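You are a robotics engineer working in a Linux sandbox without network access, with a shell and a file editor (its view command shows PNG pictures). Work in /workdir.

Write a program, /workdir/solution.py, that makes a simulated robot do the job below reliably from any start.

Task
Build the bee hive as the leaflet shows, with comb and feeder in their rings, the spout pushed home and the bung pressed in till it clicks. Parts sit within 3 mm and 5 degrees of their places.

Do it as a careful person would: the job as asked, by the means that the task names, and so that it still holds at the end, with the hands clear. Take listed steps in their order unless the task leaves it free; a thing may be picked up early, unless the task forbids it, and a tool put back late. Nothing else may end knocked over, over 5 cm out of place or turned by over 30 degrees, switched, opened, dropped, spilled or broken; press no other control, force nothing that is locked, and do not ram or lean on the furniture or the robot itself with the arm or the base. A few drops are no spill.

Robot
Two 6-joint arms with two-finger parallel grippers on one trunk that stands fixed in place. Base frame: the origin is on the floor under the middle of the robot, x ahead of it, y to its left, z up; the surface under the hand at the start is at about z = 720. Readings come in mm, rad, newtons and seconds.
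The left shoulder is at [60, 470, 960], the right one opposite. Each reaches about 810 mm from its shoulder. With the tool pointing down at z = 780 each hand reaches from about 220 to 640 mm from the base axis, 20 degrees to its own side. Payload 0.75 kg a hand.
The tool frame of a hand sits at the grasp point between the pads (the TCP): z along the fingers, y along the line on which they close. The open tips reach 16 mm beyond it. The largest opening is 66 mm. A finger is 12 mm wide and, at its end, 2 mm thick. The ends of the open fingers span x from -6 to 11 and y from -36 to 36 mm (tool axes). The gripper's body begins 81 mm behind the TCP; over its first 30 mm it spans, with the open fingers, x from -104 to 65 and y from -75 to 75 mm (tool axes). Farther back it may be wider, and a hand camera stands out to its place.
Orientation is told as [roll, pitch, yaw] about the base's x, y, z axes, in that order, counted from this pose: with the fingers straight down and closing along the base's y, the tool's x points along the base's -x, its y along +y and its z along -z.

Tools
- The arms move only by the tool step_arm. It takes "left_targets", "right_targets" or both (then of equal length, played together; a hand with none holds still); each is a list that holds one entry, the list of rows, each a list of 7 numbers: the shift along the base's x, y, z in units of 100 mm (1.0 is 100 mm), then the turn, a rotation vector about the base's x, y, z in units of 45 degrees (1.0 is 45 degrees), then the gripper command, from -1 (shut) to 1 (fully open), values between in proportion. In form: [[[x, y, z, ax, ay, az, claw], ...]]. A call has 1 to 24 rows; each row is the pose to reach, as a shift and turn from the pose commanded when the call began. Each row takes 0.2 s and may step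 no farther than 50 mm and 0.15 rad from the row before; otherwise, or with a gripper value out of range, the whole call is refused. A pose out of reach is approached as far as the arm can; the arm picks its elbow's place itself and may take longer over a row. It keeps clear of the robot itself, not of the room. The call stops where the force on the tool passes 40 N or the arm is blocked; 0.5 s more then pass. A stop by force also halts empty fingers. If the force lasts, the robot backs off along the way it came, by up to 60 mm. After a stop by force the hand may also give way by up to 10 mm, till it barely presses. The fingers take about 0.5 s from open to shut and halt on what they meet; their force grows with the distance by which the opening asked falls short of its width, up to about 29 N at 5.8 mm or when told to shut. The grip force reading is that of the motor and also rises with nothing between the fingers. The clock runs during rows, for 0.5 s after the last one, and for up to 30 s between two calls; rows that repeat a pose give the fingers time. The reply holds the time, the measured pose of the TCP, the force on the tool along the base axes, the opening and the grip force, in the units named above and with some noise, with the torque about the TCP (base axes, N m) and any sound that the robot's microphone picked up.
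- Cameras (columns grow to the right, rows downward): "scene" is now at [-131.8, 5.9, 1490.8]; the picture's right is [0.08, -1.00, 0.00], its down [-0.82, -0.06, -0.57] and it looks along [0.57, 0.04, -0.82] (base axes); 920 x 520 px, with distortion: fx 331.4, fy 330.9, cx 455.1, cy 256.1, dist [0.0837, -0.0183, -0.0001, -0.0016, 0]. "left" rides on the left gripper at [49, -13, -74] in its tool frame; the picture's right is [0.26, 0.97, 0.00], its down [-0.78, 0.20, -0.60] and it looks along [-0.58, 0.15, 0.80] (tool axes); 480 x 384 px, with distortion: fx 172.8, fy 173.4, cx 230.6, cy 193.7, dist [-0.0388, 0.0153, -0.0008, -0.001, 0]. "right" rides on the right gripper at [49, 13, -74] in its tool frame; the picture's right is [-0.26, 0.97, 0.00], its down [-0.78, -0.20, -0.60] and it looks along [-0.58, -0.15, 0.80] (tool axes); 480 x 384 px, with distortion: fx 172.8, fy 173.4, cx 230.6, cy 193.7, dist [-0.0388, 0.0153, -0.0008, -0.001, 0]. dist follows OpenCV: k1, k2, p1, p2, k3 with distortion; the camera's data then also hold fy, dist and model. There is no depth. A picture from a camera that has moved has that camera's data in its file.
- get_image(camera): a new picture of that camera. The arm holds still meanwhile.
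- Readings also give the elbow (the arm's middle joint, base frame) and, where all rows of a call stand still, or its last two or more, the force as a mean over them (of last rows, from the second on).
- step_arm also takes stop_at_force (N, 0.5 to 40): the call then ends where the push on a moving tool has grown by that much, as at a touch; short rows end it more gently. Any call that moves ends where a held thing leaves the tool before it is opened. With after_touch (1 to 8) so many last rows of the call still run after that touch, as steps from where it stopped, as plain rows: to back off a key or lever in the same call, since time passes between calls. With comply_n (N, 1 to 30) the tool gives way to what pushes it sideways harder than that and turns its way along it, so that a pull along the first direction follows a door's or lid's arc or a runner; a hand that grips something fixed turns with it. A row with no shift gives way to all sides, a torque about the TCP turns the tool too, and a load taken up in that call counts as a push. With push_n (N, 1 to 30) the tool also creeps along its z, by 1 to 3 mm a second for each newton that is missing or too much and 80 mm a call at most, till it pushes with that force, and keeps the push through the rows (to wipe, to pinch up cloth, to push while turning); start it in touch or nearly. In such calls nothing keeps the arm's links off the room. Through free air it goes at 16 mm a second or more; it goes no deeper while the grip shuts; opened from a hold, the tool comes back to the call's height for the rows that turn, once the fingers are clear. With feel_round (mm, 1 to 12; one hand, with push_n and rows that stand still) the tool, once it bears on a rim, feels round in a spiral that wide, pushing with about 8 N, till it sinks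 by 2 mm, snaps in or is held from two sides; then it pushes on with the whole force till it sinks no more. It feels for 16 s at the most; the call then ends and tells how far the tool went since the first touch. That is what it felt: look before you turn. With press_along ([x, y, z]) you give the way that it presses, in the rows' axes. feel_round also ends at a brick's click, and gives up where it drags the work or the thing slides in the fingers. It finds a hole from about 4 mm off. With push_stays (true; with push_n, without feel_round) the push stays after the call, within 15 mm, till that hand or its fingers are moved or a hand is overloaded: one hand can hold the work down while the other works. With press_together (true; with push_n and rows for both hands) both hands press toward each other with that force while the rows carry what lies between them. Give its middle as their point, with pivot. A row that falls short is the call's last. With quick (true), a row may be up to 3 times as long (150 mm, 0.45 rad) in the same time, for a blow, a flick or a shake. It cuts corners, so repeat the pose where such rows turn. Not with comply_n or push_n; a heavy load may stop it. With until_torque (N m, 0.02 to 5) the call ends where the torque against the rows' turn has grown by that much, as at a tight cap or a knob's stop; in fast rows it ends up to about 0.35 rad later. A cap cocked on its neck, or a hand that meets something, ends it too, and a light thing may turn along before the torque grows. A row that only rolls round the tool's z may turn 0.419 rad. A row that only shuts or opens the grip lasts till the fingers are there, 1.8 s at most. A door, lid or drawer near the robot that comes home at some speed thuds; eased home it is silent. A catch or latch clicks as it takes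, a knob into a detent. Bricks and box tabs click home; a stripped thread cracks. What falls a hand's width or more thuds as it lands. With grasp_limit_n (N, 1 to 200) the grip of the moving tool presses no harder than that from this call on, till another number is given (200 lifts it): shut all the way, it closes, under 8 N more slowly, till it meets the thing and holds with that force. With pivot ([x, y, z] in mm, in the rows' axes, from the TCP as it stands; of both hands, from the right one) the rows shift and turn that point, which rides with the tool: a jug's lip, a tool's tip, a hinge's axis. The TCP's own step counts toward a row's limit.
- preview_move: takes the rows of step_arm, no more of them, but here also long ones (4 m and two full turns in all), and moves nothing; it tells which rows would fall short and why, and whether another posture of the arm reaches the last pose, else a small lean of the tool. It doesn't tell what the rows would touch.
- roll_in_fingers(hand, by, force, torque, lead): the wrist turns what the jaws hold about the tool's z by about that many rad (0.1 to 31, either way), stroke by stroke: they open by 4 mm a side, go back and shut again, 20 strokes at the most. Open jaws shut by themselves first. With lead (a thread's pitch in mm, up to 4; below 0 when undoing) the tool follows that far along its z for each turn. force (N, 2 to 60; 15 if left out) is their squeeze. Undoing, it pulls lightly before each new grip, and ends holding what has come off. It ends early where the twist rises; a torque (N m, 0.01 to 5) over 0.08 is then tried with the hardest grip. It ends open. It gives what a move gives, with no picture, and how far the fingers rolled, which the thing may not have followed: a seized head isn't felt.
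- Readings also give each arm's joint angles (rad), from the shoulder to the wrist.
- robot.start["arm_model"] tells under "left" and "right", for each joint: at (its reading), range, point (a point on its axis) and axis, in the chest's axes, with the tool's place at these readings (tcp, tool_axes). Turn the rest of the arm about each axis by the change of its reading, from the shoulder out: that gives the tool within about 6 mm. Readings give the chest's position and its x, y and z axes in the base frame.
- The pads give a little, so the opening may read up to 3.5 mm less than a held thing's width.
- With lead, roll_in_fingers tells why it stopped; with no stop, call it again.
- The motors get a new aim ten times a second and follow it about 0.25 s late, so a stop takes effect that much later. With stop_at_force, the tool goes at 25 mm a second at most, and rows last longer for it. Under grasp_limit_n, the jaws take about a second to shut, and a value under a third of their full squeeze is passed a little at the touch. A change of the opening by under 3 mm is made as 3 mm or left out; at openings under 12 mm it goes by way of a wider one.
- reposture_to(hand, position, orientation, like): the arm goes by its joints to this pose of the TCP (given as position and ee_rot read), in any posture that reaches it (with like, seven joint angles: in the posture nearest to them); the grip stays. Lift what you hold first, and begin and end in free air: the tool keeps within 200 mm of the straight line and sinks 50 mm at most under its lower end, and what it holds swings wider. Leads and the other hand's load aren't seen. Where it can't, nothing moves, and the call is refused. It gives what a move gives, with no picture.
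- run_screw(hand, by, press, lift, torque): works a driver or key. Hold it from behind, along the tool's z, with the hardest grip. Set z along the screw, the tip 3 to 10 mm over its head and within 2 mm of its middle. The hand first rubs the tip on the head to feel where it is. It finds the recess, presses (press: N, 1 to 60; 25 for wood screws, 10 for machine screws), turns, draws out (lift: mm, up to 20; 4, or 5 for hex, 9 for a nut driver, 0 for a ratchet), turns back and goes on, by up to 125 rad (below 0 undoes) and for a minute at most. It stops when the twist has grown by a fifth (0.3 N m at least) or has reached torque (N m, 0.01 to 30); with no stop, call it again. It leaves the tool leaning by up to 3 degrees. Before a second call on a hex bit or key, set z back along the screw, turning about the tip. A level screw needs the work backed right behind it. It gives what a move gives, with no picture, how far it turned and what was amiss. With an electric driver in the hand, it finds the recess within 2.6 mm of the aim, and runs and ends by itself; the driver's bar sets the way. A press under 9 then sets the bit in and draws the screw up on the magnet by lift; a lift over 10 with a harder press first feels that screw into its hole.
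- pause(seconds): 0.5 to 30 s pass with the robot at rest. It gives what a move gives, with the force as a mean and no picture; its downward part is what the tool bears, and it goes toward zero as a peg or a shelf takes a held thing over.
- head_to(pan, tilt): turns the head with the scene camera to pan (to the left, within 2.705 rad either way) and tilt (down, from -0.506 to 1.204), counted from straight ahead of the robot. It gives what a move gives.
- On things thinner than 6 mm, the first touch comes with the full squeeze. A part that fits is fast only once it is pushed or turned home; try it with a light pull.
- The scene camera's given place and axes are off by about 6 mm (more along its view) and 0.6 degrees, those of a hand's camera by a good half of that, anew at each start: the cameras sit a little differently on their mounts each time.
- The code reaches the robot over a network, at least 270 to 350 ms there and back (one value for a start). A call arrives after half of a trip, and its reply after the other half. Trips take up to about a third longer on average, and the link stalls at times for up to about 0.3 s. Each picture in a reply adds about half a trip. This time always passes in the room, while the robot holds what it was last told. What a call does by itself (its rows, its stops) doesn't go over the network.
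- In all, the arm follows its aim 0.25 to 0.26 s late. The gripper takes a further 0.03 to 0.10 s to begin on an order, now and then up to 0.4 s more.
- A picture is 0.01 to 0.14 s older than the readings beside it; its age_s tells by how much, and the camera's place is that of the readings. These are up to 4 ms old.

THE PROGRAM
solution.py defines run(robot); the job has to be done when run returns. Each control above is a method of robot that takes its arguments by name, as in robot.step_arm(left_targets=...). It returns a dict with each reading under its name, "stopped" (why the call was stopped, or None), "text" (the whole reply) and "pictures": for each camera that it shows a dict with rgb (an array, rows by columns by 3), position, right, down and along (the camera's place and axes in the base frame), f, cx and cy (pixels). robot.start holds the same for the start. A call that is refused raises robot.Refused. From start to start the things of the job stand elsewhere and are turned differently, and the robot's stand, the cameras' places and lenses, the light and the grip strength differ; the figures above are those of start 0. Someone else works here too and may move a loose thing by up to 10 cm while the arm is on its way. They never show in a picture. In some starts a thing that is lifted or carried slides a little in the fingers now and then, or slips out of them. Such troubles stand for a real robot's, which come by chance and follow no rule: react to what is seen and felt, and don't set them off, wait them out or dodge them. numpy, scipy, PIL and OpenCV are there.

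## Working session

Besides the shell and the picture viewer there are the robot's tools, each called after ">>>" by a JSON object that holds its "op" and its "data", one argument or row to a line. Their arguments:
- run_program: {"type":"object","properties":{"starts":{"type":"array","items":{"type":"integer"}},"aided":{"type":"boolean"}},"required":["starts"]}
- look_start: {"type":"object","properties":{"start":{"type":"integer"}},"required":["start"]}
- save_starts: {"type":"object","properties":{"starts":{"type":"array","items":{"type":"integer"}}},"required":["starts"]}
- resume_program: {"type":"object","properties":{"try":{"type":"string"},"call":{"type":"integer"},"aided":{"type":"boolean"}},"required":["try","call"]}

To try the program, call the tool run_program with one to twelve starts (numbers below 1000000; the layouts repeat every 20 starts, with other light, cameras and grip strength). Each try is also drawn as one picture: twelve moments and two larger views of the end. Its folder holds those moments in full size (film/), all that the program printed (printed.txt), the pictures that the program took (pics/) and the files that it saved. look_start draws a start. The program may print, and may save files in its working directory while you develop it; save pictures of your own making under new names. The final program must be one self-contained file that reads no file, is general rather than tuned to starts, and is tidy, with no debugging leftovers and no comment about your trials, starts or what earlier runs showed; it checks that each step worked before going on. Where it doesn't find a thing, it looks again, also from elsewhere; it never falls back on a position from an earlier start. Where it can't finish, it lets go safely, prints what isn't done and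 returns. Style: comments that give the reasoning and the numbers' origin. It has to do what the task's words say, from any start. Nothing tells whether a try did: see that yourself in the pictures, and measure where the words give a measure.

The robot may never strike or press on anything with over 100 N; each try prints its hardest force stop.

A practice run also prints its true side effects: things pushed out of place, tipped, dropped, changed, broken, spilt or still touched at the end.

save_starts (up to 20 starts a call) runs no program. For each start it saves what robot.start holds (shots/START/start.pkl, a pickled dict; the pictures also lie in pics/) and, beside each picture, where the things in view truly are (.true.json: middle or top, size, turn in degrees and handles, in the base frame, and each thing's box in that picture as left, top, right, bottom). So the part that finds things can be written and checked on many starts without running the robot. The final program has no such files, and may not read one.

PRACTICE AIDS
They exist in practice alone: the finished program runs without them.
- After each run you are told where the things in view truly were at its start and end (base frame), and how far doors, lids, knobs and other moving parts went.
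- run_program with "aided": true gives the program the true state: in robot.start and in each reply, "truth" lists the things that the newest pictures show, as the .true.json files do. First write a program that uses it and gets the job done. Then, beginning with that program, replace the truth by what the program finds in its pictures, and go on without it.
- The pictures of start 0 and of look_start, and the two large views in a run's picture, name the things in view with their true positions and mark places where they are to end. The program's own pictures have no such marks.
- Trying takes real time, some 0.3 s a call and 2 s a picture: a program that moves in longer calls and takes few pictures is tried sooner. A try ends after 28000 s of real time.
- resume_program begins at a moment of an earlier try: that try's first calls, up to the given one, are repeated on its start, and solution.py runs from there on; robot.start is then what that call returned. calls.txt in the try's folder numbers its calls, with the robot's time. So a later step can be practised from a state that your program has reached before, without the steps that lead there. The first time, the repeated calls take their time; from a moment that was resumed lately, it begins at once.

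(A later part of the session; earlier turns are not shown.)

```bash
cd /workdir; cat src/f_rig.py
```

```text
# ---------------------------------------------------------------- moving

STIFFNESS = np.array([120, 190, 190, 90, 90, 60]) * 1e3     # N mm per rad of lag
# N, from the parts' volumes; the small ones are too light to matter.
WEIGHT = {'blue frame': 3.3, 'green frame': 2.8, 'first yellow frame': 2.6,
          'second yellow frame': 2.6, 'lid': 2.2, 'comb': 0.4}
ROOM = 15.0     # mm kept between a travelling hand and everything else
PARK = {side: shift(280, SHOULDER[side][1], 1080) @ DOWN for side in SIDES}


def other_side(side):
    return SIDES[side == 'left']


def strain(q):
    """How awkward a posture is; inf near a joint's stop, the stretched arm or wrist."""
    if q is None or q[2] < 0.62 or q[4] < 0.25:
        return np.inf
    margin = np.minimum(q - JOINT_RANGE[0], JOINT_RANGE[1] - q).min()
    if margin < 0.06:
        return np.inf
    return (2 * max(0, 0.95 - q[2]) + max(0, 0.6 - q[4]) + max(0, q[4] - 1.8)
            + 10 * max(0, 0.16 - margin) + 0.15 * q[3] ** 2 + 0.04 * q[5] ** 2)


def raised(side, T, rise):
    """The pose lifted, and drawn in as far as keeps the wrist within 585 mm."""
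    T = shift(0, 0, rise) @ T
    wrist = T[:3, 3] - T[:3, 2] * WRIST_TO_TCP - SHOULDER[side]
    excess = norm(wrist[:2]) - np.sqrt(max(585 ** 2 - wrist[2] ** 2, 0))
    return shift(*-unit(wrist[:2]) * np.clip(excess, 0, rise), 0) @ T


def distance_apart(A, B):
    """mm between two poses, a rad counting as the 300 mm of a row's limits."""
    x = twist(inv(A) @ B)
    return max(norm(x[:3]), 300 * norm(x[3:]))


def straight(side, A, B, step):
    """Postures along the straight line from A (left out) to B; None if one is out of reach."""
    n = int(np.ceil(distance_apart(A, B) / step + 1e-6))
    path = [inverse(side, between(A, B, k / n)) for k in range(1, n + 1)]
    return None if any(q is None for q in path) else path


def sweep(side, qa, qb, step):
    """Postures from qa (left out) to qb, evenly in the joints, at most step apart."""
    poses = [forward(side, q) for q in np.linspace(qa, qb, 7)]
    longest = 6.2 * max(map(distance_apart, poses, poses[1:]))
    n = int(np.ceil(max(longest, 250 * np.abs(qb - qa).max()) / step + 1e-6))
    return list(np.linspace(qa, qb, n + 1)[1:])


def stroked(side, q, point, stroke):
    """The posture with the wrist turned so that a point of the tool makes a level stroke.

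    The wrist has little play, unlike the big joints. A stroke is (x, y, turn about z),
    the turn counted by its way at a frame's pegs, some 50 mm from the middle.
    """
    J = jacobian(side, q, apply(forward(side, q), point))[[0, 1, 5], 3:] * [[1], [1], [50]]
    return q + np.r_[0, 0, 0, np.linalg.pinv(J, 0.05) @ stroke]


def spiral(reach):
    """Strokes that wind outward in two rounds and back in a third, with a slight twisting."""
    k = np.arange(1, 25)
    size = reach * np.interp(k, (0, 15, 19, 24), (0.25, 1, 1, 0))
    return size[:, None] * np.c_[np.cos(k * np.pi / 4), np.sin(k * np.pi / 4), 0.3 * np.sin(1.9 * k)]


class Rig:
    """The robot together with the estimate. Poses and postures here are true ones."""

    def __init__(self, robot):
        self.robot, self.world = robot, World()
        self.asked = dict.fromkeys(SIDES, FULL_OPENING)
        self.aim, self.trim, self.mount, self.clicked = {}, {}, {}, False
        self.shunned = []       # the arms' postures at the setbacks of the present step
        self.take(robot.start)
        self.take_aim()
        for side in SIDES:
            told = Picture(side, robot.start['pictures'][side]).told
            self.mount[side] = inv(forward(side, self.world.q[side])) @ told
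            self.world.put(f'{side} camera', side, self.mount[side], spread(3, 0.3))

    def take_aim(self):
        """At the start and after a stop, the robot commands what keeps the arms where they are.

        aim is the commanded posture, trim the part of the lag that slack() misses.
        """
        for side, q in self.world.q.items():
            self.aim[side], self.trim[side] = q + self.slack(side, q)[0], np.zeros(6)

    def take(self, reply):
        """Takes in a reply. Its tool poses are finer than its joint angles."""
        self.reply = reply
        self.clicked |= any(sound in str(reply.get('heard')) for sound in ('snap', 'click'))
        for side in SIDES:
            roll, pitch, yaw = reply[f'{side}_ee_rot']
            T = pose(rot(Z * yaw) @ rot(Y * pitch) @ rot(X * roll), reply[f'{side}_position'])
            q, coarse = inverse(side, T @ DOWN), np.delete(reply[f'{side}_joint angles'], 2)
            self.world.read(side, coarse if q is None or np.abs(q - coarse).max() > 0.03 else q)
            self.world.opening[side] = reply[f'{side}_opening']

    def picture(self, camera):
        picture = Picture(camera, self.robot.get_image(camera=camera)['pictures'][camera])
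        picture.prepare()
        if camera in SIDES:     # the arm may have crept since its last reading
            q = inverse(camera, picture.told @ inv(self.mount[camera]))
            if q is not None and np.abs(q - self.world.q[camera]).max() < 0.05:
                self.world.read(camera, q)
        return picture

    def held(self, side):
        return next((name for name, parent in self.world.parent.items()
                     if parent == side and name in SHAPES), None)

    def distaste(self, side, path):
        """A cost for postures in which a setback came, so that the next attempt differs."""
        return sum(q is not None and np.abs(q - postures[side]).max() < 0.4
                   for postures in self.shunned for q in path)

    # -- clearance

    def obstacles(self, side, leave_out=(), more=()):
        """All that this hand and its load must keep off."""
        (_, right), (back, left) = self.world.area()
        room = [box(-500, 1500, -1500, 1500, 0, TABLE_Z),
                box(-500, 185, -1500, 1500, 0, 833),                # the robot's platform
                box(back + 10, 1500, -1500, 1500, 0, 1000),         # the leaflet
                box(250, 1500, right - 35, -1500, 0, 900),          # the next table, with a mill's crank
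                box(250, 1500, right - 130, -1500, 0, 1400),        # the mill
                box(250, 1500, left + 250, 1500, 0, 1100)]          # the counter
        room += [post(*shoulder[:2], 110, 0, 1010) for shoulder in SHOULDER.values()]
        groups = self.world.groups((side, self.held(side), *leave_out))
        return Solids(groups + [(np.eye(4), room)] + list(more))

    def clearance(self, side, path, obstacles, opening=None, load=None):
        """The least room along a path; load holds further points in the tool's frame."""
        points, extra = hand_points(self.world.opening[side] if opening is None else opening)
        least = np.inf
        for q in path:
            joints, _, T = links(side, q)
            forearm = np.linspace(joints[2], joints[3], 7)
            least = min(least, (obstacles.distance(apply(T, points)) - extra).min(),
                        obstacles.distance(forearm, 120).min() - 45)
            if load is not None:
                least = min(least, obstacles.distance(apply(T, load)).min())
            if least < 0:
                break
        return least

    def load(self, side):
        name = self.held(side)
        return apply(self.world.local[name], SHAPES[name].skin) if name else None

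    # -- commands

    def slack(self, side, q):
        """Sag and play of the joints, in rad.

        At rest the command minus the reading is the sag plus or minus the play, by
        the way the joint last moved. Both grow with the weight that a joint bears.
        """
        points, _, T = links(side, q)
        out = (norm(points[3, :2] - SHOULDER[side][:2]) / 550) ** 2
        sag = np.array([0, -5 - 15 * out, -12 - 4 * out, 0, 3, 0]) * 1e-3
        play = np.array([5.5, 4 + 11 * out, 7, 2.3, 1.5, 3.3]) * 1e-3
        name = self.held(side)
        if name in WEIGHT:
            centre = apply(T @ self.world.local[name], SHAPES[name].centre)
            bend = WEIGHT[name] * jacobian(side, q, centre)[2] / STIFFNESS
            return sag + bend, play + 0.3 * np.abs(bend)
        return sag, play

    def command(self, side, commands, hold=0, **options):
        """Plays commanded postures as rows. A stop or a slip ends it with a Setback."""
        rows = []
        for q in commands:
            rows += sweep(side, rows[-1] if rows else self.aim[side], q, 44)
        rows += rows[-1:] * hold
        claw = 2 * self.asked[side] / FULL_OPENING - 1
        while rows:
            chunk, rows, A = rows[:24], rows[24:], forward(side, self.aim[side])
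            poses = [forward(side, q) for q in chunk]
            targets = [np.r_[(T[:3, 3] - A[:3, 3]) / 100,
                             rotvec(T[:3, :3] @ A[:3, :3].T) / (45 * DEG), claw].tolist() for T in poses]
            openings = dict(self.world.opening)
            self.take(self.robot.step_arm(**{f'{side}_targets': [targets]}, **options))
            self.aim[side] = chunk[-1]
            if self.reply['stopped']:
                self.take_aim()
                raise Setback(f'the {side} arm {self.reply["stopped"]}')
            for hand in SIDES:
                if self.held(hand) and self.world.opening[hand] < openings[hand] - 3.5:
                    raise Setback(f'the {self.held(hand)} slips from the fingers')

    def drive(self, side, path, free=True, hold=0):
        """Follows postures, one a row, each joint's command leading by its sag and play.

        Where nothing can hold the hand back (free), the lag that remains mends the trim.
        Rows count from the robot's own command, so a lag after long moves also mends the aim.
        """
        start = q = self.world.q[side]
        sag, play = self.slack(side, q)
        way = np.clip((self.aim[side] - q - sag - self.trim[side]) / play, -1, 1)
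        commands = []
        for target in path - self.world.error(side):
            moves = np.abs(target - q) > 4e-4
            way = np.where(moves, np.sign(target - q), way)
            if not commands:    # all joints take up their play first, to set off together
                commands.append(q + sag + self.trim[side] + way * play)
            self.trim[side] *= np.exp(-np.abs(target - q).max())
            q = np.where(moves, target, q)
            sag, play = self.slack(side, q)
            commands.append(q + sag + self.trim[side] + way * play)
        self.command(side, commands, hold)
        if distance_apart(forward(side, q), forward(side, self.world.q[side])) > 25:
            raise Setback(f'the {side} arm is held back')
        if free:
            lag = (q - self.world.q[side]) * (q != start)
            self.trim[side] += 0.4 * lag
            self.aim[side] = self.aim[side] - 0.2 * lag * (len(path) > 6)

    def press(self, side, T, force, way=-Z, reach=0):
        """Presses with the tips, by leading the joints till their springs give that force.

        Under load the hand drifts aside, so 2 N a mm steer it back in line with the pose T.
        Strokes of the wrist then free what has wedged.
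        """
        q, tips = self.world.q[side], 16 * Z
        drift = apply(self.world.pose(side), tips) - apply(T, tips)
        load = force * way - np.clip(2 * (drift - (drift @ way) * way), -5, 5)
        lead = load @ jacobian(side, q, apply(forward(side, q), tips))[:3] / STIFFNESS
        sag, play = self.slack(side, q)
        command = q + sag + lead + np.clip(lead, -play, play)
        rocking = [stroked(side, command, tips, stroke) for stroke in spiral(reach)[12:] if reach]
        self.command(side, [*np.linspace(self.aim[side], command, 4)[1:], *rocking], hold=3)

    def grip(self, side, opening, force=200):
        self.asked[side] = opening
        self.command(side, [self.aim[side]], hold=2, grasp_limit_n=force)

    def slide(self, side, T, step=12, free=True):
        """Moves the tool straight to T, by step mm a row."""
        path = straight(side, self.world.pose(side), T, step)
        if path is None or np.abs(np.diff([self.world.joints(side)] + path, axis=0)).max() > 1:
            raise Setback(f'the {side} arm cannot go straight there')
        self.drive(side, path, free, hold=1)

    def lift(self, side, rise):
        self.slide(side, raised(side, self.world.pose(side), rise))

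    def settle(self, side, T, point, tolerance=(0.7, 0.7, 2), axes=np.eye(3)):
        """Brings a point that rides on the tool to where it is with the tool at T.

        The tolerances hold along the given axes. Every move of the three big joints
        ends about a millimetre at random, so as few of them as possible take part,
        and the wrist does the rest at the price of a slight tilt.
        """
        scale = np.r_[tolerance, [0.6 * DEG] * 3]
        turned = np.kron(np.eye(2), axes.T) / scale[:, None]
        aim = apply(T @ inv(self.world.pose(side)), point)
        on_tool = apply(inv(T), aim)
        for _ in range(3):
            now, q = self.world.pose(side), self.world.joints(side)
            error = turned @ np.r_[aim - apply(now, on_tool), rotvec(T[:3, :3] @ now[:3, :3].T)]
            if np.abs(error).max() < 1:
                return True
            J = turned @ jacobian(side, q, apply(now, on_tool))
            options = []
            for big in itertools.product((False, True), repeat=3):
                used = np.array(big + (True,) * 3)
                step = np.zeros(6)
                step[used] = np.linalg.lstsq(J[:, used], error, rcond=None)[0]
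                options.append((norm(error - J @ step) ** 2 + 1.0 * sum(big), step))
            self.drive(side, [q + min(options, key=first)[1]], hold=1)
        return False

    def wiggle(self, side, poses, point, strokes):
        """Makes for the poses while the wrist strokes a point, one stroke to each pose."""
        on_tool, path = apply(inv(self.world.pose(side)), point), [inverse(side, T) for T in poses]
        if any(q is None for q in path):
            raise Setback(f'the {side} arm cannot go there')
        self.drive(side, [stroked(side, q, on_tool, stroke) for q, stroke in zip(path, strokes)], False, 1)

    def travel(self, side, goal, opening=None):
        """Goes to a posture by the lowest way that keeps clear: up, across and down."""
        if goal is None:
            raise NoWay(f'the {side} arm does not reach so far')
        if opening is not None:
            self.asked[side] = opening
        start, load, obstacles = self.world.joints(side), self.load(side), self.obstacles(side)
        span = self.world.opening[side] if self.held(side) else self.asked[side]
        A, B = forward(side, start), forward(side, goal)
        step = 30 if self.held(side) else 42
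        ends = [self.clearance(side, [q], obstacles, span, load) for q in (start, goal)]
        if ends[1] < 2:
            raise NoWay(f'no room for the {side} hand there')
        park = inverse(side, PARK[side])
        for vias, level in itertools.product(([], [park]), (0, 30, 60, 100, 150, 210, 280)):
            rises = [max(0, min(A[2, 3], B[2, 3]) + level - T[2, 3]) for T in (A, B)]
            up, down = (straight(side, T, raised(side, T, rise), step) if rise else []
                        for T, rise in zip((A, B), rises))
            if up is None or down is None:
                continue
            up, down = [start] + up, down[::-1] + [goal]
            if max(np.abs(np.diff(leg, axis=0)).max(initial=0) for leg in (up, down)) > 0.6:
                continue
            stops = [up[-1], *vias, down[0]]
            across = [q for a, b in zip(stops, stops[1:]) for q in sweep(side, a, b, step)]
            if (self.clearance(side, across, obstacles, span, load) >= min(ROOM, max(ends) - 2, level + min(ends) - 2)
                    and all(self.clearance(side, leg, obstacles, span, load) >= min(ROOM, end - 2)
                            for leg, end in zip((up, down), ends))):
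                return self.drive(side, up[1:] + across + down[1:], hold=1)
        raise NoWay(f'no clear way for the {side} arm')

    def park(self, side):
        """Takes an arm to its waiting place, after the other one if that bars the way."""
        if distance_apart(self.world.pose(side), PARK[side]) > 60:
            try:
                self.travel(side, inverse(side, PARK[side]))
            except NoWay:
                for hand in (other_side(side), side):
                    self.travel(hand, inverse(hand, PARK[hand]))

    def viewpoint(self, side, target, distances, azimuths, elevations, cost, more=(), room=25):
        """A free posture whose camera has the target in sight, clear of the fingers.

        The azimuths are those of the camera as seen from the target. cost(q, azimuth)
        adds the caller's wishes; more holds groups that will stand in the way.
        """
        mount = self.world.local[f'{side} camera']
        look = mount[:3, :3] @ unit(np.array([0, -0.4, 1]))     # the picture's upper half
        options = []
        for (i, distance), azimuth, (k, elevation) in itertools.product(
                enumerate(distances), azimuths, enumerate(elevations)):
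            out = (turn(Z, azimuth) @ turn(Y, -elevation))[:3, 0]
            eye = target + distance * out
            for roll in range(0, 360, 20):
                R = rot(out * roll * DEG) @ aligning(look, -out)
                q = inverse(side, pose(R, eye - R @ mount[:3, 3]))
                if strain(q) < np.inf:
                    options.append((strain(q) + cost(q, azimuth) + 0.4 * (i + k) + self.distaste(side, [q]), q, eye))
        obstacles, between_us = self.obstacles(side, more=more), self.obstacles(side)
        for _, q, eye in sorted(options, key=first):
            if (not between_us.hide((target + 0.35 * (eye - target))[None], eye)[0]
                    and self.clearance(side, [q], obstacles, FULL_OPENING) >= room):
                return q
        return None
```

```bash
cd /workdir; cat src/e_world.py; cat src/b_shapes.py
```

```text
# ---------------------------------------------------------------- the estimate

# The joints read wrong by an offset that stays, chiefly in the wrist (the 2 to 6
# degrees of the robot's data), and by a wobble that changes with posture and load.
OFFSET = np.array([1.2, 0.5, 0.5, 3.0, 2.5, 3.0]) * DEG
WOBBLE = np.array([0.03, 0.04, 0.04, 0.07, 0.07, 0.07]) * DEG
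GOOD_FIT = 0.38     # share of edges met plus a quarter of the score; wood grain stays below it


class World:
    """A Kalman filter over a tree of frames: tools, cameras and parts.

    Each frame but the tools has a parent (None is the base), a pose in it, and
    six states for a twist of that pose. A held part hangs on its tool, a built
    one on the floor, so a picture of any of them tells about all that it rides on.
    """

    def __init__(self):
        blocks = [f'{side} {kind}' for side in SIDES for kind in ('offset', 'wobble', 'camera')]
        blocks += ['scene camera', *SHAPES]
        self.slot = {name: slice(6 * i, 6 * i + 6) for i, name in enumerate(blocks)}
        self.P = np.zeros((6 * len(blocks),) * 2)
        self.parent, self.local, self.errors = {}, {}, {}
        self.q, self.opening = {}, {}
        for side in SIDES:
            for kind, sigma in (('offset', OFFSET), ('wobble', WOBBLE)):
                self.errors[f'{side} {kind}'] = np.zeros(6)
                self.loosen(f'{side} {kind}', np.diag(sigma ** 2))

    def parts(self):
        return [name for name in SHAPES if name in self.local]

    def error(self, side):
        return self.errors[f'{side} offset'] + self.errors[f'{side} wobble']

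    def joints(self, side):
        return self.q[side] + self.error(side)

    def read(self, side, q):
        """Takes new joint readings. The wobble is renewed over some 0.3 rad of travel."""
        keep = np.exp(-np.abs(q - self.q.get(side, q)).max() / 0.3)
        self.q[side], name = q, f'{side} wobble'
        self.errors[name] *= keep
        self.P[self.slot[name]] *= keep
        self.P[:, self.slot[name]] *= keep
        self.loosen(name, (1 - keep ** 2) * np.diag(WOBBLE ** 2))

    def locate(self, name):
        """A frame's pose, and its twist about the base's origin by each state."""
        if name is None or name in SIDES:
            T, J = np.eye(4), np.zeros((6, len(self.P)))
            if name:
                T = forward(name, self.joints(name))
                for kind in ('offset', 'wobble'):
                    J[:, self.slot[f'{name} {kind}']] = jacobian(name, self.joints(name))
            return T, J
        T, J = self.locate(self.parent[name])
        T = T @ self.local[name]
        J[:, self.slot[name]] += adjoint(T)
        return T, J

    def pose(self, name):
        return self.locate(name)[0]

    def relative(self, a, b):
        """The pose of b in a, and the twist of b in its own frame by each state."""
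        (A, JA), (B, JB) = self.locate(a), self.locate(b)
        return inv(A) @ B, adjoint(inv(B)) @ (JB - JA)

    def doubt(self, a, b):
        J = self.relative(a, b)[1]
        return J @ self.P @ J.T

    def loosen(self, name, covariance):
        self.P[self.slot[name], self.slot[name]] += covariance

    def put(self, name, parent, T, covariance):
        """Forgets what was known of a frame and starts it anew."""
        self.parent[name], self.local[name] = parent, T
        self.P[self.slot[name]] = self.P[:, self.slot[name]] = 0
        self.loosen(name, covariance)

    def forget(self, name):
        self.local.pop(name, None)
        self.parent.pop(name, None)

    def attach(self, name, parent, covariance):
        """Hangs a part on another frame, where it is now."""
        A = np.eye(len(self.P))
        self.local[name], A[self.slot[name]] = self.relative(parent, name)
        self.parent[name], self.P = parent, A @ self.P @ A.T
        self.loosen(name, covariance)

    def reframe(self, name, T):
        """Moves a part's frame by T within the part, which looks the same that way."""
        A = np.eye(len(self.P))
        A[self.slot[name], self.slot[name]] = adjoint(inv(T))
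        self.local[name], self.P = self.local[name] @ T, A @ self.P @ A.T

    def pinch(self, name, side, G):
        """Hangs a part on a hand that has shut on it, aiming at the grasp G.

        The flat pads centre the part and square it up. How it lies in their plane stays open.
        """
        self.attach(name, side, spread((0.5, 3, 0.5), (3, 1, 3), G @ PAD))
        fixed = [1, 3, 5]

        def measure():
            T, J = self.relative(name, side)
            return twist(inv(T) @ G)[fixed], J[fixed]

        self.update(measure, spread(0.5, (1.2, 0, 0.7))[fixed][:, fixed])

    def slip(self, name, amount):
        """Allows that a part has slid by so many mm: between the pads, or on what it lies on."""
        if self.parent[name] in SIDES:
            slide = spread((1, 0.15, 1), (0.5, 1.2, 0.2), inv(self.local[name]) @ PAD)
        else:
            slide = spread((1, 1, 0), (0, 0, 0.5), inv(self.rest(name)))
        self.loosen(name, amount ** 2 * slide)

    def update(self, measure, R, gate=np.inf):
        """Takes in measure() = (residual, its Jacobian), unless it is too unlikely."""
        total = np.zeros(len(self.P))
        for _ in range(3):
            residual, H = measure()
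            innovation = residual + H @ total
            weight = np.linalg.inv(H @ self.P @ H.T + R)
            if not total.any() and innovation @ weight @ innovation > gate:
                return False
            K = self.P @ H.T @ weight
            step = K @ innovation - total
            total += step
            for name in self.errors:
                self.errors[name] += step[self.slot[name]]
            for name in self.local:
                self.local[name] = self.local[name] @ nudge(step[self.slot[name]])
        A = np.eye(len(self.P)) - K @ H
        self.P = A @ self.P @ A.T + K @ R @ K.T
        return True

    def rest(self, name):
        """The way of resting that a part's pose is nearest to."""
        upright = self.pose(name)[2, 2]
        return min(SHAPES[name].rests, key=lambda rest: abs(rest[2, 2] - upright))

    def footprint(self, name):
        return self.pose(name) @ inv(self.rest(name))

    def area(self):
        """Corners of the table's top as far as the leaflet. The boards lie about its middle."""
        if not all(board in self.local for board in BOARDS):
            return np.array([270.0, -680]), np.array([720.0, 680])
        middle = np.mean([self.pose(board)[:2, 3] for board in BOARDS], 0)
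        return middle - (205, 540), middle + (215, 540)

    def ground(self, name, T):
        """The height of the table or board under a part at T; None if that is not sure."""
        if name in BOARDS:
            return TABLE_Z
        points = apply(T, np.vstack([SHAPES[name].centre, SHAPES[name].skin]))
        for board in BOARDS:
            if board not in self.local:
                return None
            inside = (150, 155) - np.abs(apply(inv(self.pose(board)), points)[:, :2])
            if inside[0].min() > 10:
                return TABLE_Z + BOARD_H
            if inside.min(1).max() > -5:
                return None
        return TABLE_Z

    def aloft(self, name):
        """Whether a part is on something higher than a board."""
        return self.footprint(name)[2, 3] > TABLE_Z + 2 * BOARD_H + 2

    def stand(self, name):
        """Takes in that a loose part stands level on the table or on a board, if it can be so."""
        if SHAPES[name].round and lying(self.pose(name)):
            self.reframe(name, turn(Z, heading(self.pose(name)[2, :3])))
        if self.aloft(name):
            return
        height, sigma = self.ground(name, self.pose(name)), np.array([0.2, 0.15 * DEG, 0.15 * DEG])
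        if height is None:
            height, sigma = TABLE_Z + BOARD_H / 2, np.array([3, 4 * DEG, 4 * DEG])
        elif self.rest(name) is not SHAPES[name].rests[0]:      # a tapered part lies at a slant
            sigma = np.array([1, 6 * DEG, 6 * DEG])

        def measure():
            F, J = self.footprint(name), self.locate(name)[1]
            rise = np.r_[Z, np.cross(F[:3, 3], Z)] @ J
            return np.r_[height - F[2, 3], np.cross(F[:3, 2], Z)[:2]], np.vstack([rise, J[3:5]])

        self.update(measure, np.diag(sigma ** 2), gate=30)

    def groups(self, leave_out=()):
        """Groups for Solids of all parts and arms but the named ones."""
        groups = [(self.pose(name), SHAPES[name].solids)
                  for name in self.parts() if name not in leave_out]
        for side in SIDES:
            if side not in leave_out:
                groups += arm_solids(side, self.joints(side), self.opening[side])
        return groups

    def sight(self, picture, name):
        view = inv(self.pose(f'{picture.camera} camera'))
        # A board lies under the other parts, and a misplaced one would hide their feet.
        groups = self.groups((name, *BOARDS))
        blockers = Solids([(view @ T, rows) for T, rows in groups])
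        return Sight(picture, SHAPES.get(name, FINGERTIPS), blockers)

    def score(self, picture, name):
        """How well a picture bears out a part's pose. A half-hidden round part fits any corner."""
        sight, T = self.sight(picture, name), self.relative(f'{picture.camera} camera', name)[0]
        return sight.match(T, 1)[0] * (sight.edges(T)[1] if sight.shape.round else 1)

    def track(self, picture, name, untwin=False):
        """Fits a part near its expected pose and takes that in; tells whether it could.

        Given a hand's name it fits the open fingertips, which places that hand's camera.
        """
        camera, sight = f'{picture.camera} camera', self.sight(picture, name)
        shape = sight.shape
        T, doubt = self.relative(camera, name)[0], self.doubt(camera, name)
        centre = apply(T, shape.centre)
        about = adjoint(shift(*-shape.centre))
        sigma = np.sqrt((about @ doubt @ about.T).diagonal())
        reach = 3 * sigma[:3].max() * picture.K[0, 0] / norm(centre)
        starts = [T] + (sight.hunt(T, doubt + spread(0.1, 0.1), int(min(reach, 45))) if reach > 3 else [])

        def merit(fit):
            x = twist(inv(T) @ fit[0])
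            surprise = x @ np.linalg.solve(doubt + spread(0.5, 0.5), x)
            return fit[3] * min(1, 3 * sight.edges(fit[0])[1]) - 0.002 * surprise

        T, information, pull, met = max((sight.fit(U, 4 * doubt + spread(0.5, 0.5)) for U in starts), key=merit)
        rows, share = sight.edges(T)
        if len(rows) < 15 or (share < 0.2 and reach > 12):
            return False
        # Few edges and a wide hunt both make a chance fit likelier.
        needed = GOOD_FIT + max(0, 4 / len(rows) - 0.06) + 0.04 * (reach > 12 and not shape.round)
        if met + 0.25 * sight.match(T, 0)[0] < needed:
            return False
        if untwin:
            T, information, pull = self.untwin(sight, name, T, information, pull)
        R = np.linalg.inv(information + np.linalg.inv(spread(200, 200)))
        pull = R @ pull

        def measure():
            expected, J = self.relative(camera, name)
            return twist(inv(expected) @ T) + pull, J

        # However many edges there are, blur and shading shift them all by a part of
        # a pixel. That much doubt stays across the view, and in proportion along it.
        bias = (0.15 if picture.camera in SIDES else 0.4) * norm(centre) / picture.K[0, 0]
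        # The shape's own errors add to it, and in a partial view no errors cancel.
        bias = np.hypot(bias, shape.blur) / min(1, 2 * share)
        depth = np.r_[T[:3, :3].T @ centre, 0 * Z] * bias / shape.radius
        R += np.outer(depth, depth) + spread(bias, (1 + shape.round) * bias / shape.radius / DEG,
                                             shift(*rows[:, :3].mean(0)))
        if name in SIDES:       # the fingertips' own outline is known no better than this
            R += spread(0.4, 0.3)
        return self.update(measure, R, gate=35)

    def follow(self, picture, names, slider, amounts):
        """Tracks parts that ride on the slider. While none fits, it allows for ever more of a slide."""
        P = self.P.copy()
        for amount in amounts:
            self.slip(slider, amount)
            if any([self.track(picture, name) for name in names]):
                return True
        self.P = P
        return False

    def untwin(self, sight, name, T, information, pull):
        """Turns a part round if its pegs or its entrance show better that way."""
        shape = SHAPES[name]
        twins = [shift(*shape.centre) @ turn(Z, angle) @ shift(*-shape.centre) for angle in shape.twins]
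        support, twin = max(((sight.support(T @ twin), twin) for twin in twins),
                            key=first, default=(-np.inf, None))
        if support < sight.support(T) + 2:
            return T, information, pull
        self.reframe(name, twin)
        return sight.fit(T @ twin, spread(3, 3), (2, 1.5))[:3]

    def scan(self, picture, name, rest, height, circles, under=()):
        """Looks for a part resting so at this height, within the circles (middle, radius).

        Gives pairs of a score and a pose, the best first. Only the parts under it may overlap it.
        """
        shape, sight = SHAPES[name], self.sight(picture, name)
        camera = self.pose(f'{picture.camera} camera')
        view, middle = inv(camera), apply(rest, shape.centre)
        taken = [(inv(self.pose(other)), SHAPES[other]) for other in self.parts()
                 if other not in (name, *under) and (other in BOARDS) == (name in BOARDS)]
        low, high = self.area()
        yaws = range(0, 360, 20) if lying(rest) else shape.yaws

        def placed(spot, yaw):
            return shift(*spot[:2], height) @ turn(Z, yaw) @ shift(*-middle[:2], 0) @ rest

        def within(spot, margin=0):
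            return all(norm(spot[:2] - point[:2]) < radius + margin for point, radius in circles)

        def attempt(spot, yaw, reach):
            score, T = sight.match(view @ placed(spot, yaw), reach)
            ray = camera[:3, :3] @ apply(T, shape.centre)
            spot = camera[:3, 3] + ray * (height + middle[2] - camera[2, 3]) / ray[2]
            gaps = [norm(np.maximum(np.abs(apply(into, spot) - other.centre) - other.half, 0))
                    for into, other in taken]
            free = min(gaps, default=np.inf) > 0.5 * shape.radius
            return score * (free and within(spot) and (low < spot[:2]).all() and (spot[:2] < high).all()), spot, yaw

        # Within a tile of a ninth of the camera's height the perspective hardly
        # changes, so there the part's picture can simply be shifted about.
        tile = max(20, (camera[2, 3] - height) / 9)
        found = []
        for spot in grid(*map(np.arange, low, high + tile / 2, (tile, tile)), [height + middle[2]]):
            seen = apply(view, spot)
            if not within(spot, tile) or not picture.within(picture.pixels(seen)) or seen[2] < 0.5 * norm(seen):
                continue
            reach = int(min(0.65 * tile * picture.K[0, 0] / seen[2], 30))
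            if sight.evidence(view @ placed(spot, yaws[0]), reach)[1].max() > 0.25:
                found.append(max((attempt(spot, yaw, reach) for yaw in yaws), key=first))
        found.sort(key=first, reverse=True)
        steps = (-5, -2.5, 0, 2.5, 5) if len(yaws) > 1 else (0,)
        results = []
        for _, spot, yaw in found[:8]:
            _, spot, yaw = max((attempt(spot, yaw + step, 4) for step in steps), key=first)
            score, spot, yaw = max((attempt(spot, yaw + twin, 1) for twin in (0, *shape.twins)), key=first)
            results.append((score, placed(spot, yaw)))
        return sorted(results, key=first, reverse=True)

    def search(self, picture, name, circles=(), fallen=False):
        """Like scan(), on the table. A fallen part may rest in any way, and on other parts."""
        rests, places = SHAPES[name].rests, [(TABLE_Z + (name not in BOARDS) * BOARD_H / 2, circles)]
        hive = [part for part in self.parts() if part == 'floor' or self.parent[part] not in (None, *SIDES)]
        for other in set(self.parts()) - {name}:
            point = self.pose(other)[:3, 3]
            places += [(point[2] + level, [*circles, (point, 80)], hive if other in hive else [other])
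                       for level in SHAPES[other].levels]
        if not fallen:
            return self.scan(picture, name, rests[0], *places[0])
        others, finds = Solids(self.groups((name, *BOARDS))), []
        for rest, place in itertools.product(rests, places):
            finds += [(score, T) for score, T in self.scan(picture, name, rest, *place)
                      if others.distance(apply(T, SHAPES[name].skin)).min() > -6][:2]
        return sorted(finds, key=first, reverse=True)


# ---------------------------------------------------------------- the kit
# Sizes are those of the kit, measured from close-up pictures. A part's origin
# is the middle of its underside; x runs from peg to peg and -y is the front.

HALF, INNER = 62.5, 44.5            # a frame's outer and inner half width
PEG_X, PEG_R, PEG_H = 53.5, 4.0, 11.0
FLOOR_H, LID_H, BOARD_H = 26.0, 16.0, 8.0
HOLE_Z = 22.4                       # the entrance, over the blue frame's underside
SPOUT_SHANK, SPOUT_LENGTH = 16.0, 44.0
BUNG_SHANK, BUNG_H = 12.0, 28.0


def line(a, b, facing=(0, 0, 0), step=5.0):
    """Rows of (point, tangent, the side from which alone the edge shows)."""
    a, b = np.array(a, float), np.array(b, float)
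    n = max(2, round(norm(b - a) / step))
    share = np.linspace(0, 1, n + 2)[1:-1, None]
    return np.c_[a + share * (b - a), np.tile(np.r_[unit(b - a), facing], (n, 1))]


def circle(x, y, z, r, facing=(0, 0, 0)):
    a = np.linspace(0, 2 * np.pi, int(np.clip(3 * r, 10, 30)), endpoint=False)
    return np.c_[x + r * np.cos(a), y + r * np.sin(a), z + 0 * a,
                 -np.sin(a), np.cos(a), 0 * a, np.tile(facing, (len(a), 1))]


def ring_edges(inner, outer, z0, z1):
    """A low ring: its foot shows outside on the near side, inside on the far side."""
    rows = [circle(0, 0, z1, inner), circle(0, 0, z1, outer)]
    for r, sign in ((inner, -1), (outer, 1)):
        rows.append(circle(0, 0, z0, r))
        rows[-1][:, 6:] = sign * unit(rows[-1][:, :3] * (1, 1, 0)) - 0.3 * Z
    return rows


def moved(T, rows):
    """Moves rows of a point followed by directions."""
    turned = rows[:, 3:].reshape(len(rows), -1, 3) @ T[:3, :3].T
    return np.c_[apply(T, rows[:, :3]), turned.reshape(len(rows), -1)]


def box_edges(solid, step=7.0):
    centre, half = np.array(solid[:3]), np.array(solid[3:6])
    corners = [np.array(c) for c in itertools.product((-1, 1), repeat=3)]
    return np.vstack([line(centre + a * half, centre + b * half, step=step)
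                      for a, b in itertools.combinations(corners, 2) if (a != b).sum() == 1])


def grid(xs, ys, zs):
    return np.array(list(itertools.product(xs, ys, zs)), float)


def spots(points, facing):
    """Rows of (point, normal) at which a surface's colour is looked up."""
    return np.c_[points, np.broadcast_to(facing, points.shape)]


def ring_spots(r, z, facing=None):
    a = np.arange(12) * np.pi / 6
    out = np.c_[np.cos(a), np.sin(a), 0 * a]
    return spots(r * out + z * Z, out if facing is None else facing)


class Shape:
    """What a part fills and what it looks like.

    cones are (x, y, r0, z0, r1, z1): their outlines depend on the viewpoint.
    colours are pairs of a colour's name and spots() of that colour.
    yaws are the turns that a search has to try, twins the further turns after
    which the part looks nearly the same, rests its poses over its footprint (the
    usual one first), levels the heights at which other parts can lie on it, and
    blur the mm by which its edges may differ from these.
    """

    def __init__(self, solids, edges, colours, cones=(), yaws=(0,), twins=(),
                 rests=(np.eye(4),), levels=(), blur=0.25):
        self.solids, self.edges, self.cones = solids, np.vstack(edges), cones
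        self.yaws, self.twins, self.rests, self.levels, self.blur = yaws, twins, rests, levels, blur
        self.spots = np.vstack([points for _, points in colours])
        self.spot_colours = np.concatenate(
            [[list(COLOURS).index(name)] * len(points) for name, points in colours])
        self.body = Solids([(np.eye(4), solids)])
        self.skin = np.vstack([self.edges[::2, :3], self.spots[:, :3]])
        low, high = self.edges[:, :3].min(0), self.edges[:, :3].max(0)
        self.centre, self.half = (low + high) / 2, (high - low) / 2
        self.radius = self.half.max()
        self.round = all(solid[6] for solid in solids)

    def outline(self, eye):
        """Rows of (point, tangent) of the edges that show from the eye."""
        edges = self.edges
        rows = [edges[((eye - edges[:, :3]) * edges[:, 6:]).sum(1) >= 0, :6]]
        for x, y, r0, z0, r1, z1 in self.cones:
            slope = (r1 - r0) / (z1 - z0)
            cos = (r0 + slope * (eye[2] - z0)) / (np.hypot(eye[0] - x, eye[1] - y) + 1e-9)
            if abs(cos) < 1:
                rise = np.linspace(0, z1 - z0, round((z1 - z0) / 3) + 2)[1:-1, None]
                for a in np.arctan2(eye[1] - y, eye[0] - x) + np.arccos(cos) * np.array([-1, 1]):
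                    out = np.array([np.cos(a), np.sin(a), 0])
                    along = Z + slope * out
                    rows.append(np.c_[(x, y, z0) + r0 * out + rise * along,
                                      np.tile(unit(along), (len(rise), 1))])
        rows = np.vstack(rows)
        return rows[~self.body.hide(rows[:, :3], eye)]


def pegs(z):
    """Solids, edges and cones of the two pegs, whose tops are chamfered."""
    xs, neck = (-PEG_X, PEG_X), z + PEG_H - 1.4
    return ([post(x, 0, PEG_R, z, neck) for x in xs] + [post(x, 0, 2.6, neck, z + PEG_H) for x in xs],
            [circle(x, 0, height, PEG_R) for x in xs for height in (z, neck)],
            [(x, 0, PEG_R, z, PEG_R, neck) for x in xs])


def frame_shape(paint, h, inside=()):
    solids, edges, cones = pegs(h)
    solids += [box(s * INNER, s * HALF, -HALF, HALF, 0, h) for s in (-1, 1)]
    solids += [box(-HALF, HALF, s * INNER, s * HALF, 0, h) for s in (-1, 1)]
    edges += list(inside)
    colours = []
    # The paint stops 1.5 mm short of the wood's edges and stands 0.3 mm proud.
    # Where a painted face shows, the paint's rim is the clearer edge, except at
    # a corner that stands against the background.
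    x, y, z0, z1 = HALF - 1.2, -HALF - 0.3, 1.4, h - 1.7
    for angle in (0, 90, 180, 270):
        side = [line((-x, y, z1), (x, y, z1), -Y),
                line((-HALF, -HALF, h), (HALF, -HALF, h), Y),
                line((-INNER, -INNER, h), (INNER, -INNER, h))]
        for s in (-1, 1):
            side += [line((s * x, y, z0), (s * x, y, z1), s * X),
                     line((s * HALF, -HALF, 0), (s * HALF, -HALF, h), -s * X),
                     line((s * 9, y, z0), (s * x, y, z0), -Y)]
        if paint == 'blue' and angle == 0:
            # The entrance lies in a bare patch, 21 wide and 32.4 high.
            side += [line((s * 10.6, y, z0), (s * 10.6, y, 32.4), -Y, 4) for s in (-1, 1)]
            side += [line((-10.6, y, 32.4), (10.6, y, 32.4), -Y, 4),
                     moved(shift(0, -HALF, HOLE_Z) @ turn(X, 90), circle(0, 0, 0, 7.4, Z))]
        T = turn(Z, angle)
        edges.append(moved(T, np.vstack(side)))
        face = grid((-50, -35, -20, 20, 35, 50), [y], (0.3 * h, 0.7 * h))
        colours += [(paint, moved(T, spots(face, -Y))),
                    ('wood', moved(T, spots(grid((-30, 30), [-PEG_X], [h]), Z)))]
    if paint == 'blue':
        return Shape(solids, edges, colours, cones, range(0, 90, 9), (90, 180, 270), levels=[h + 5])
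    solids.append(box(-INNER, INNER, -INNER, INNER, 0, 5))
    return Shape(solids, edges, colours, cones, range(0, 90, 9), (90,), levels=[5, h + 5])


def floor_shape():
    """The origin is under the ring; the landing board adds 30 mm in front."""
    solids, edges, cones = pegs(FLOOR_H)
    plate = box(-HALF, HALF, -HALF - 30, HALF, 14, FLOOR_H)
    solids += [plate, box(-HALF + 6, HALF - 6, -HALF - 25, HALF - 5, 0, 14)]
    edges += [box_edges(plate, 5)] + ring_edges(27, 31, FLOOR_H, FLOOR_H + 5)
    top = grid((-52, -38, 38, 52), (-65, -40, -15, 20, 50), [FLOOR_H])
    return Shape(solids, edges, [('wood', spots(top, Z))], cones, range(0, 180, 9), (180,),
                 levels=[FLOOR_H + 2])


def lid_shape():
    solids = [box(-HALF, HALF, -HALF, HALF, 0, LID_H)]
    solids += [box(-HALF, HALF, s * 41, s * 57.5, LID_H, 31.5) for s in (-1, 1)]
    edges = [box_edges(solid) for solid in solids]
    edges += [circle(0, 0, LID_H, 9.45)] + [circle(x, 0, LID_H, 4.5) for x in (-PEG_X, PEG_X)]
    xs = (-50, -30, 30, 50)
    colours = [('red', spots(grid(xs + (-10, 10), (-49, 49), [31.5]), Z)),
               ('pink', spots(grid(xs, (-18, 18), [LID_H]), Z))]
    return Shape(solids, edges, colours, yaws=range(0, 180, 9), levels=[LID_H])


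def round_shape(colour, tiers, extra=(), slant=0, usually_lies=False, **more):
    """A turned part from its tiers (r0, z0, r1, z1).

    It may stand, be upturned, or lie with its x up and its axis dipping by the slant.
    """
    edges = [circle(0, 0, z, r) for r, z in np.unique(np.reshape(tiers, (-1, 2)), axis=0)]
    faces = [ring_spots(max(r0, r1), z0 + (z1 - z0) * s)
             for r0, z0, r1, z1 in tiers for s in (0.3, 0.7)]
    (foot_r, foot, _, _), (_, _, top_r, top) = tiers[0], tiers[-1]
    faces += [ring_spots(0.6 * top_r, top, Z), ring_spots(0.6 * foot_r, foot, -Z)]
    tipped = turn(Y, -90 - slant) @ shift(0, 0, -(foot + top) / 2)
    rests = [np.eye(4), shift(0, 0, -apply(tipped, np.vstack(edges)[:, :3])[:, 2].min()) @ tipped,
             shift(0, 0, foot + top) @ turn(Y, 180)]
    solids = [post(0, 0, (r0 + r1) / 2, z0, z1) for r0, z0, r1, z1 in tiers]
    solids += [post(0, 0, above[0] - 1, below[3] - 1, above[1] + 1) for below, above in zip(tiers, tiers[1:])
               if above[1] > below[3]]
    return Shape(solids, edges + list(extra), [(colour, np.vstack(faces))],
                 [(0, 0, *tier) for tier in tiers], rests=rests[usually_lies:], **more)


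def board_shape():
    """A parts board. Its rim, along +y, is on the far side from the robot."""
    solids = [box(-150, 150, -155, 155, 0, BOARD_H), box(-150, 150, 147, 155, 0, 30)]
    top = grid((-138, -70, 0, 70, 138), (-143, -70, 0, 60, 115), [BOARD_H])
    return Shape(solids, [box_edges(solid, 16) for solid in solids],
                 [('grey', spots(top, Z))], yaws=range(-105, -74, 5))


def fingertips_shape():
    """The open fingers' outlines in the tool's frame, as the hands' cameras see them."""
    edges, dark = [], []
    for s in (-1, 1):
        a, b = np.array([8.65, s * 33.1, 16.05]), np.array([-1.5, s * 32.9, 15.7])
        edges += [line(a, b, step=1.3), line(a, a + (7.65, s * 14.45, -36), step=3),
                  line(b, b + (-6.25, s * 1.5, -20), step=2.5)]
        dark += [(3.5 + x * (3 + 0.2 * k), s * 33, 14 - k) for x in (-1, 1) for k in (0, 6, 12)]
    return Shape([box(0, 1, 0, 1, -200, -199)], edges, [('black', spots(np.array(dark), -Z))])


# A tint is (log green/red, log blue/red, log brightness). Each picture is shifted
# till the table has this one, which takes out the light and the camera's cast.
TABLE_TINT = np.array([-0.44, -0.99, 4.61])
# Mean and scatter of each material's hue (degrees), saturation and brightness.
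COLOURS = {
    'grey': ((-114.5, 0.5, 4.75), (5, 0.1, 0.35)),
    'wood': ((-111, 0.78, 5.1), (2.5, 0.1, 0.2)),
    'blue': ((68, 0.7, 4.05), (14, 0.25, 0.4)),
    'green': ((-28, 0.43, 3.8), (24, 0.13, 0.35)),
    'yellow': ((-103.8, 1.77, 4.1), (2, 0.25, 0.3)),
    'red': ((-128.8, 1.87, 4.53), (2.5, 0.3, 0.3)),
    'pink': ((-119.3, 1.21, 4.78), (1.5, 0.13, 0.2)),
    'wax': ((-109.7, 1.18, 4.5), (1.5, 0.2, 0.4)),
    'orange': ((-111, 2.1, 3.9), (2.5, 0.35, 0.4)),
    'cork': ((-113.2, 0.92, 4.65), (1.8, 0.14, 0.45)),
    'straw': ((-106.7, 0.85, 4.7), (1.8, 0.14, 0.45)),
    'black': ((0, 0.2, 3.3), (1000, 0.25, 0.6)),
}

HONEY_FRAME = frame_shape('yellow', 40, ring_edges(16.5, 20, 5, 9) + [
    line((-INNER, y, 5), (INNER, y, 5)) for y in (-34.5, 34.5)])
SHAPES = {
    'lid': lid_shape(),
    'blue frame': frame_shape('blue', 60),
    'green frame': frame_shape('green', 45, [circle(0, 0, 5, 30)]),
    'first yellow frame': HONEY_FRAME,
    'second yellow frame': HONEY_FRAME,
    'floor': floor_shape(),
    'first board': board_shape(),
    'second board': board_shape(),
    # The comb is four rounded discs, each 8 high.
    'comb': round_shape('wax', [(r, z + 2, r, z + 6) for r, z in ((25, 0), (24, 8), (22, 16), (18, 24))],
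                        slant=18, blur=0.7),
    'feeder': round_shape('orange', [(15, 0, 17, 27.7)], [circle(0, 0, 27.7, 14.9)], slant=-4),
    # The spout's z runs from its nose to its mouth, and it rests on its side.
    'spout': round_shape('straw', [(6.85, 0, 6.85, SPOUT_SHANK),
                                   (11, SPOUT_SHANK, 11, SPOUT_LENGTH)],
                         [circle(0, 0, SPOUT_LENGTH, 5.7)], usually_lies=True),
    'bung': round_shape('cork', [(7.6, 0, 9, 1.2), (9, 1.2, 9, BUNG_SHANK), (13.9, BUNG_SHANK, 13.9, BUNG_H - 0.5)]),
}
IN_CHOCKS = SHAPES['spout'].rests[0]
FINGERTIPS = fingertips_shape()
BOARDS = ('first board', 'second board')
```

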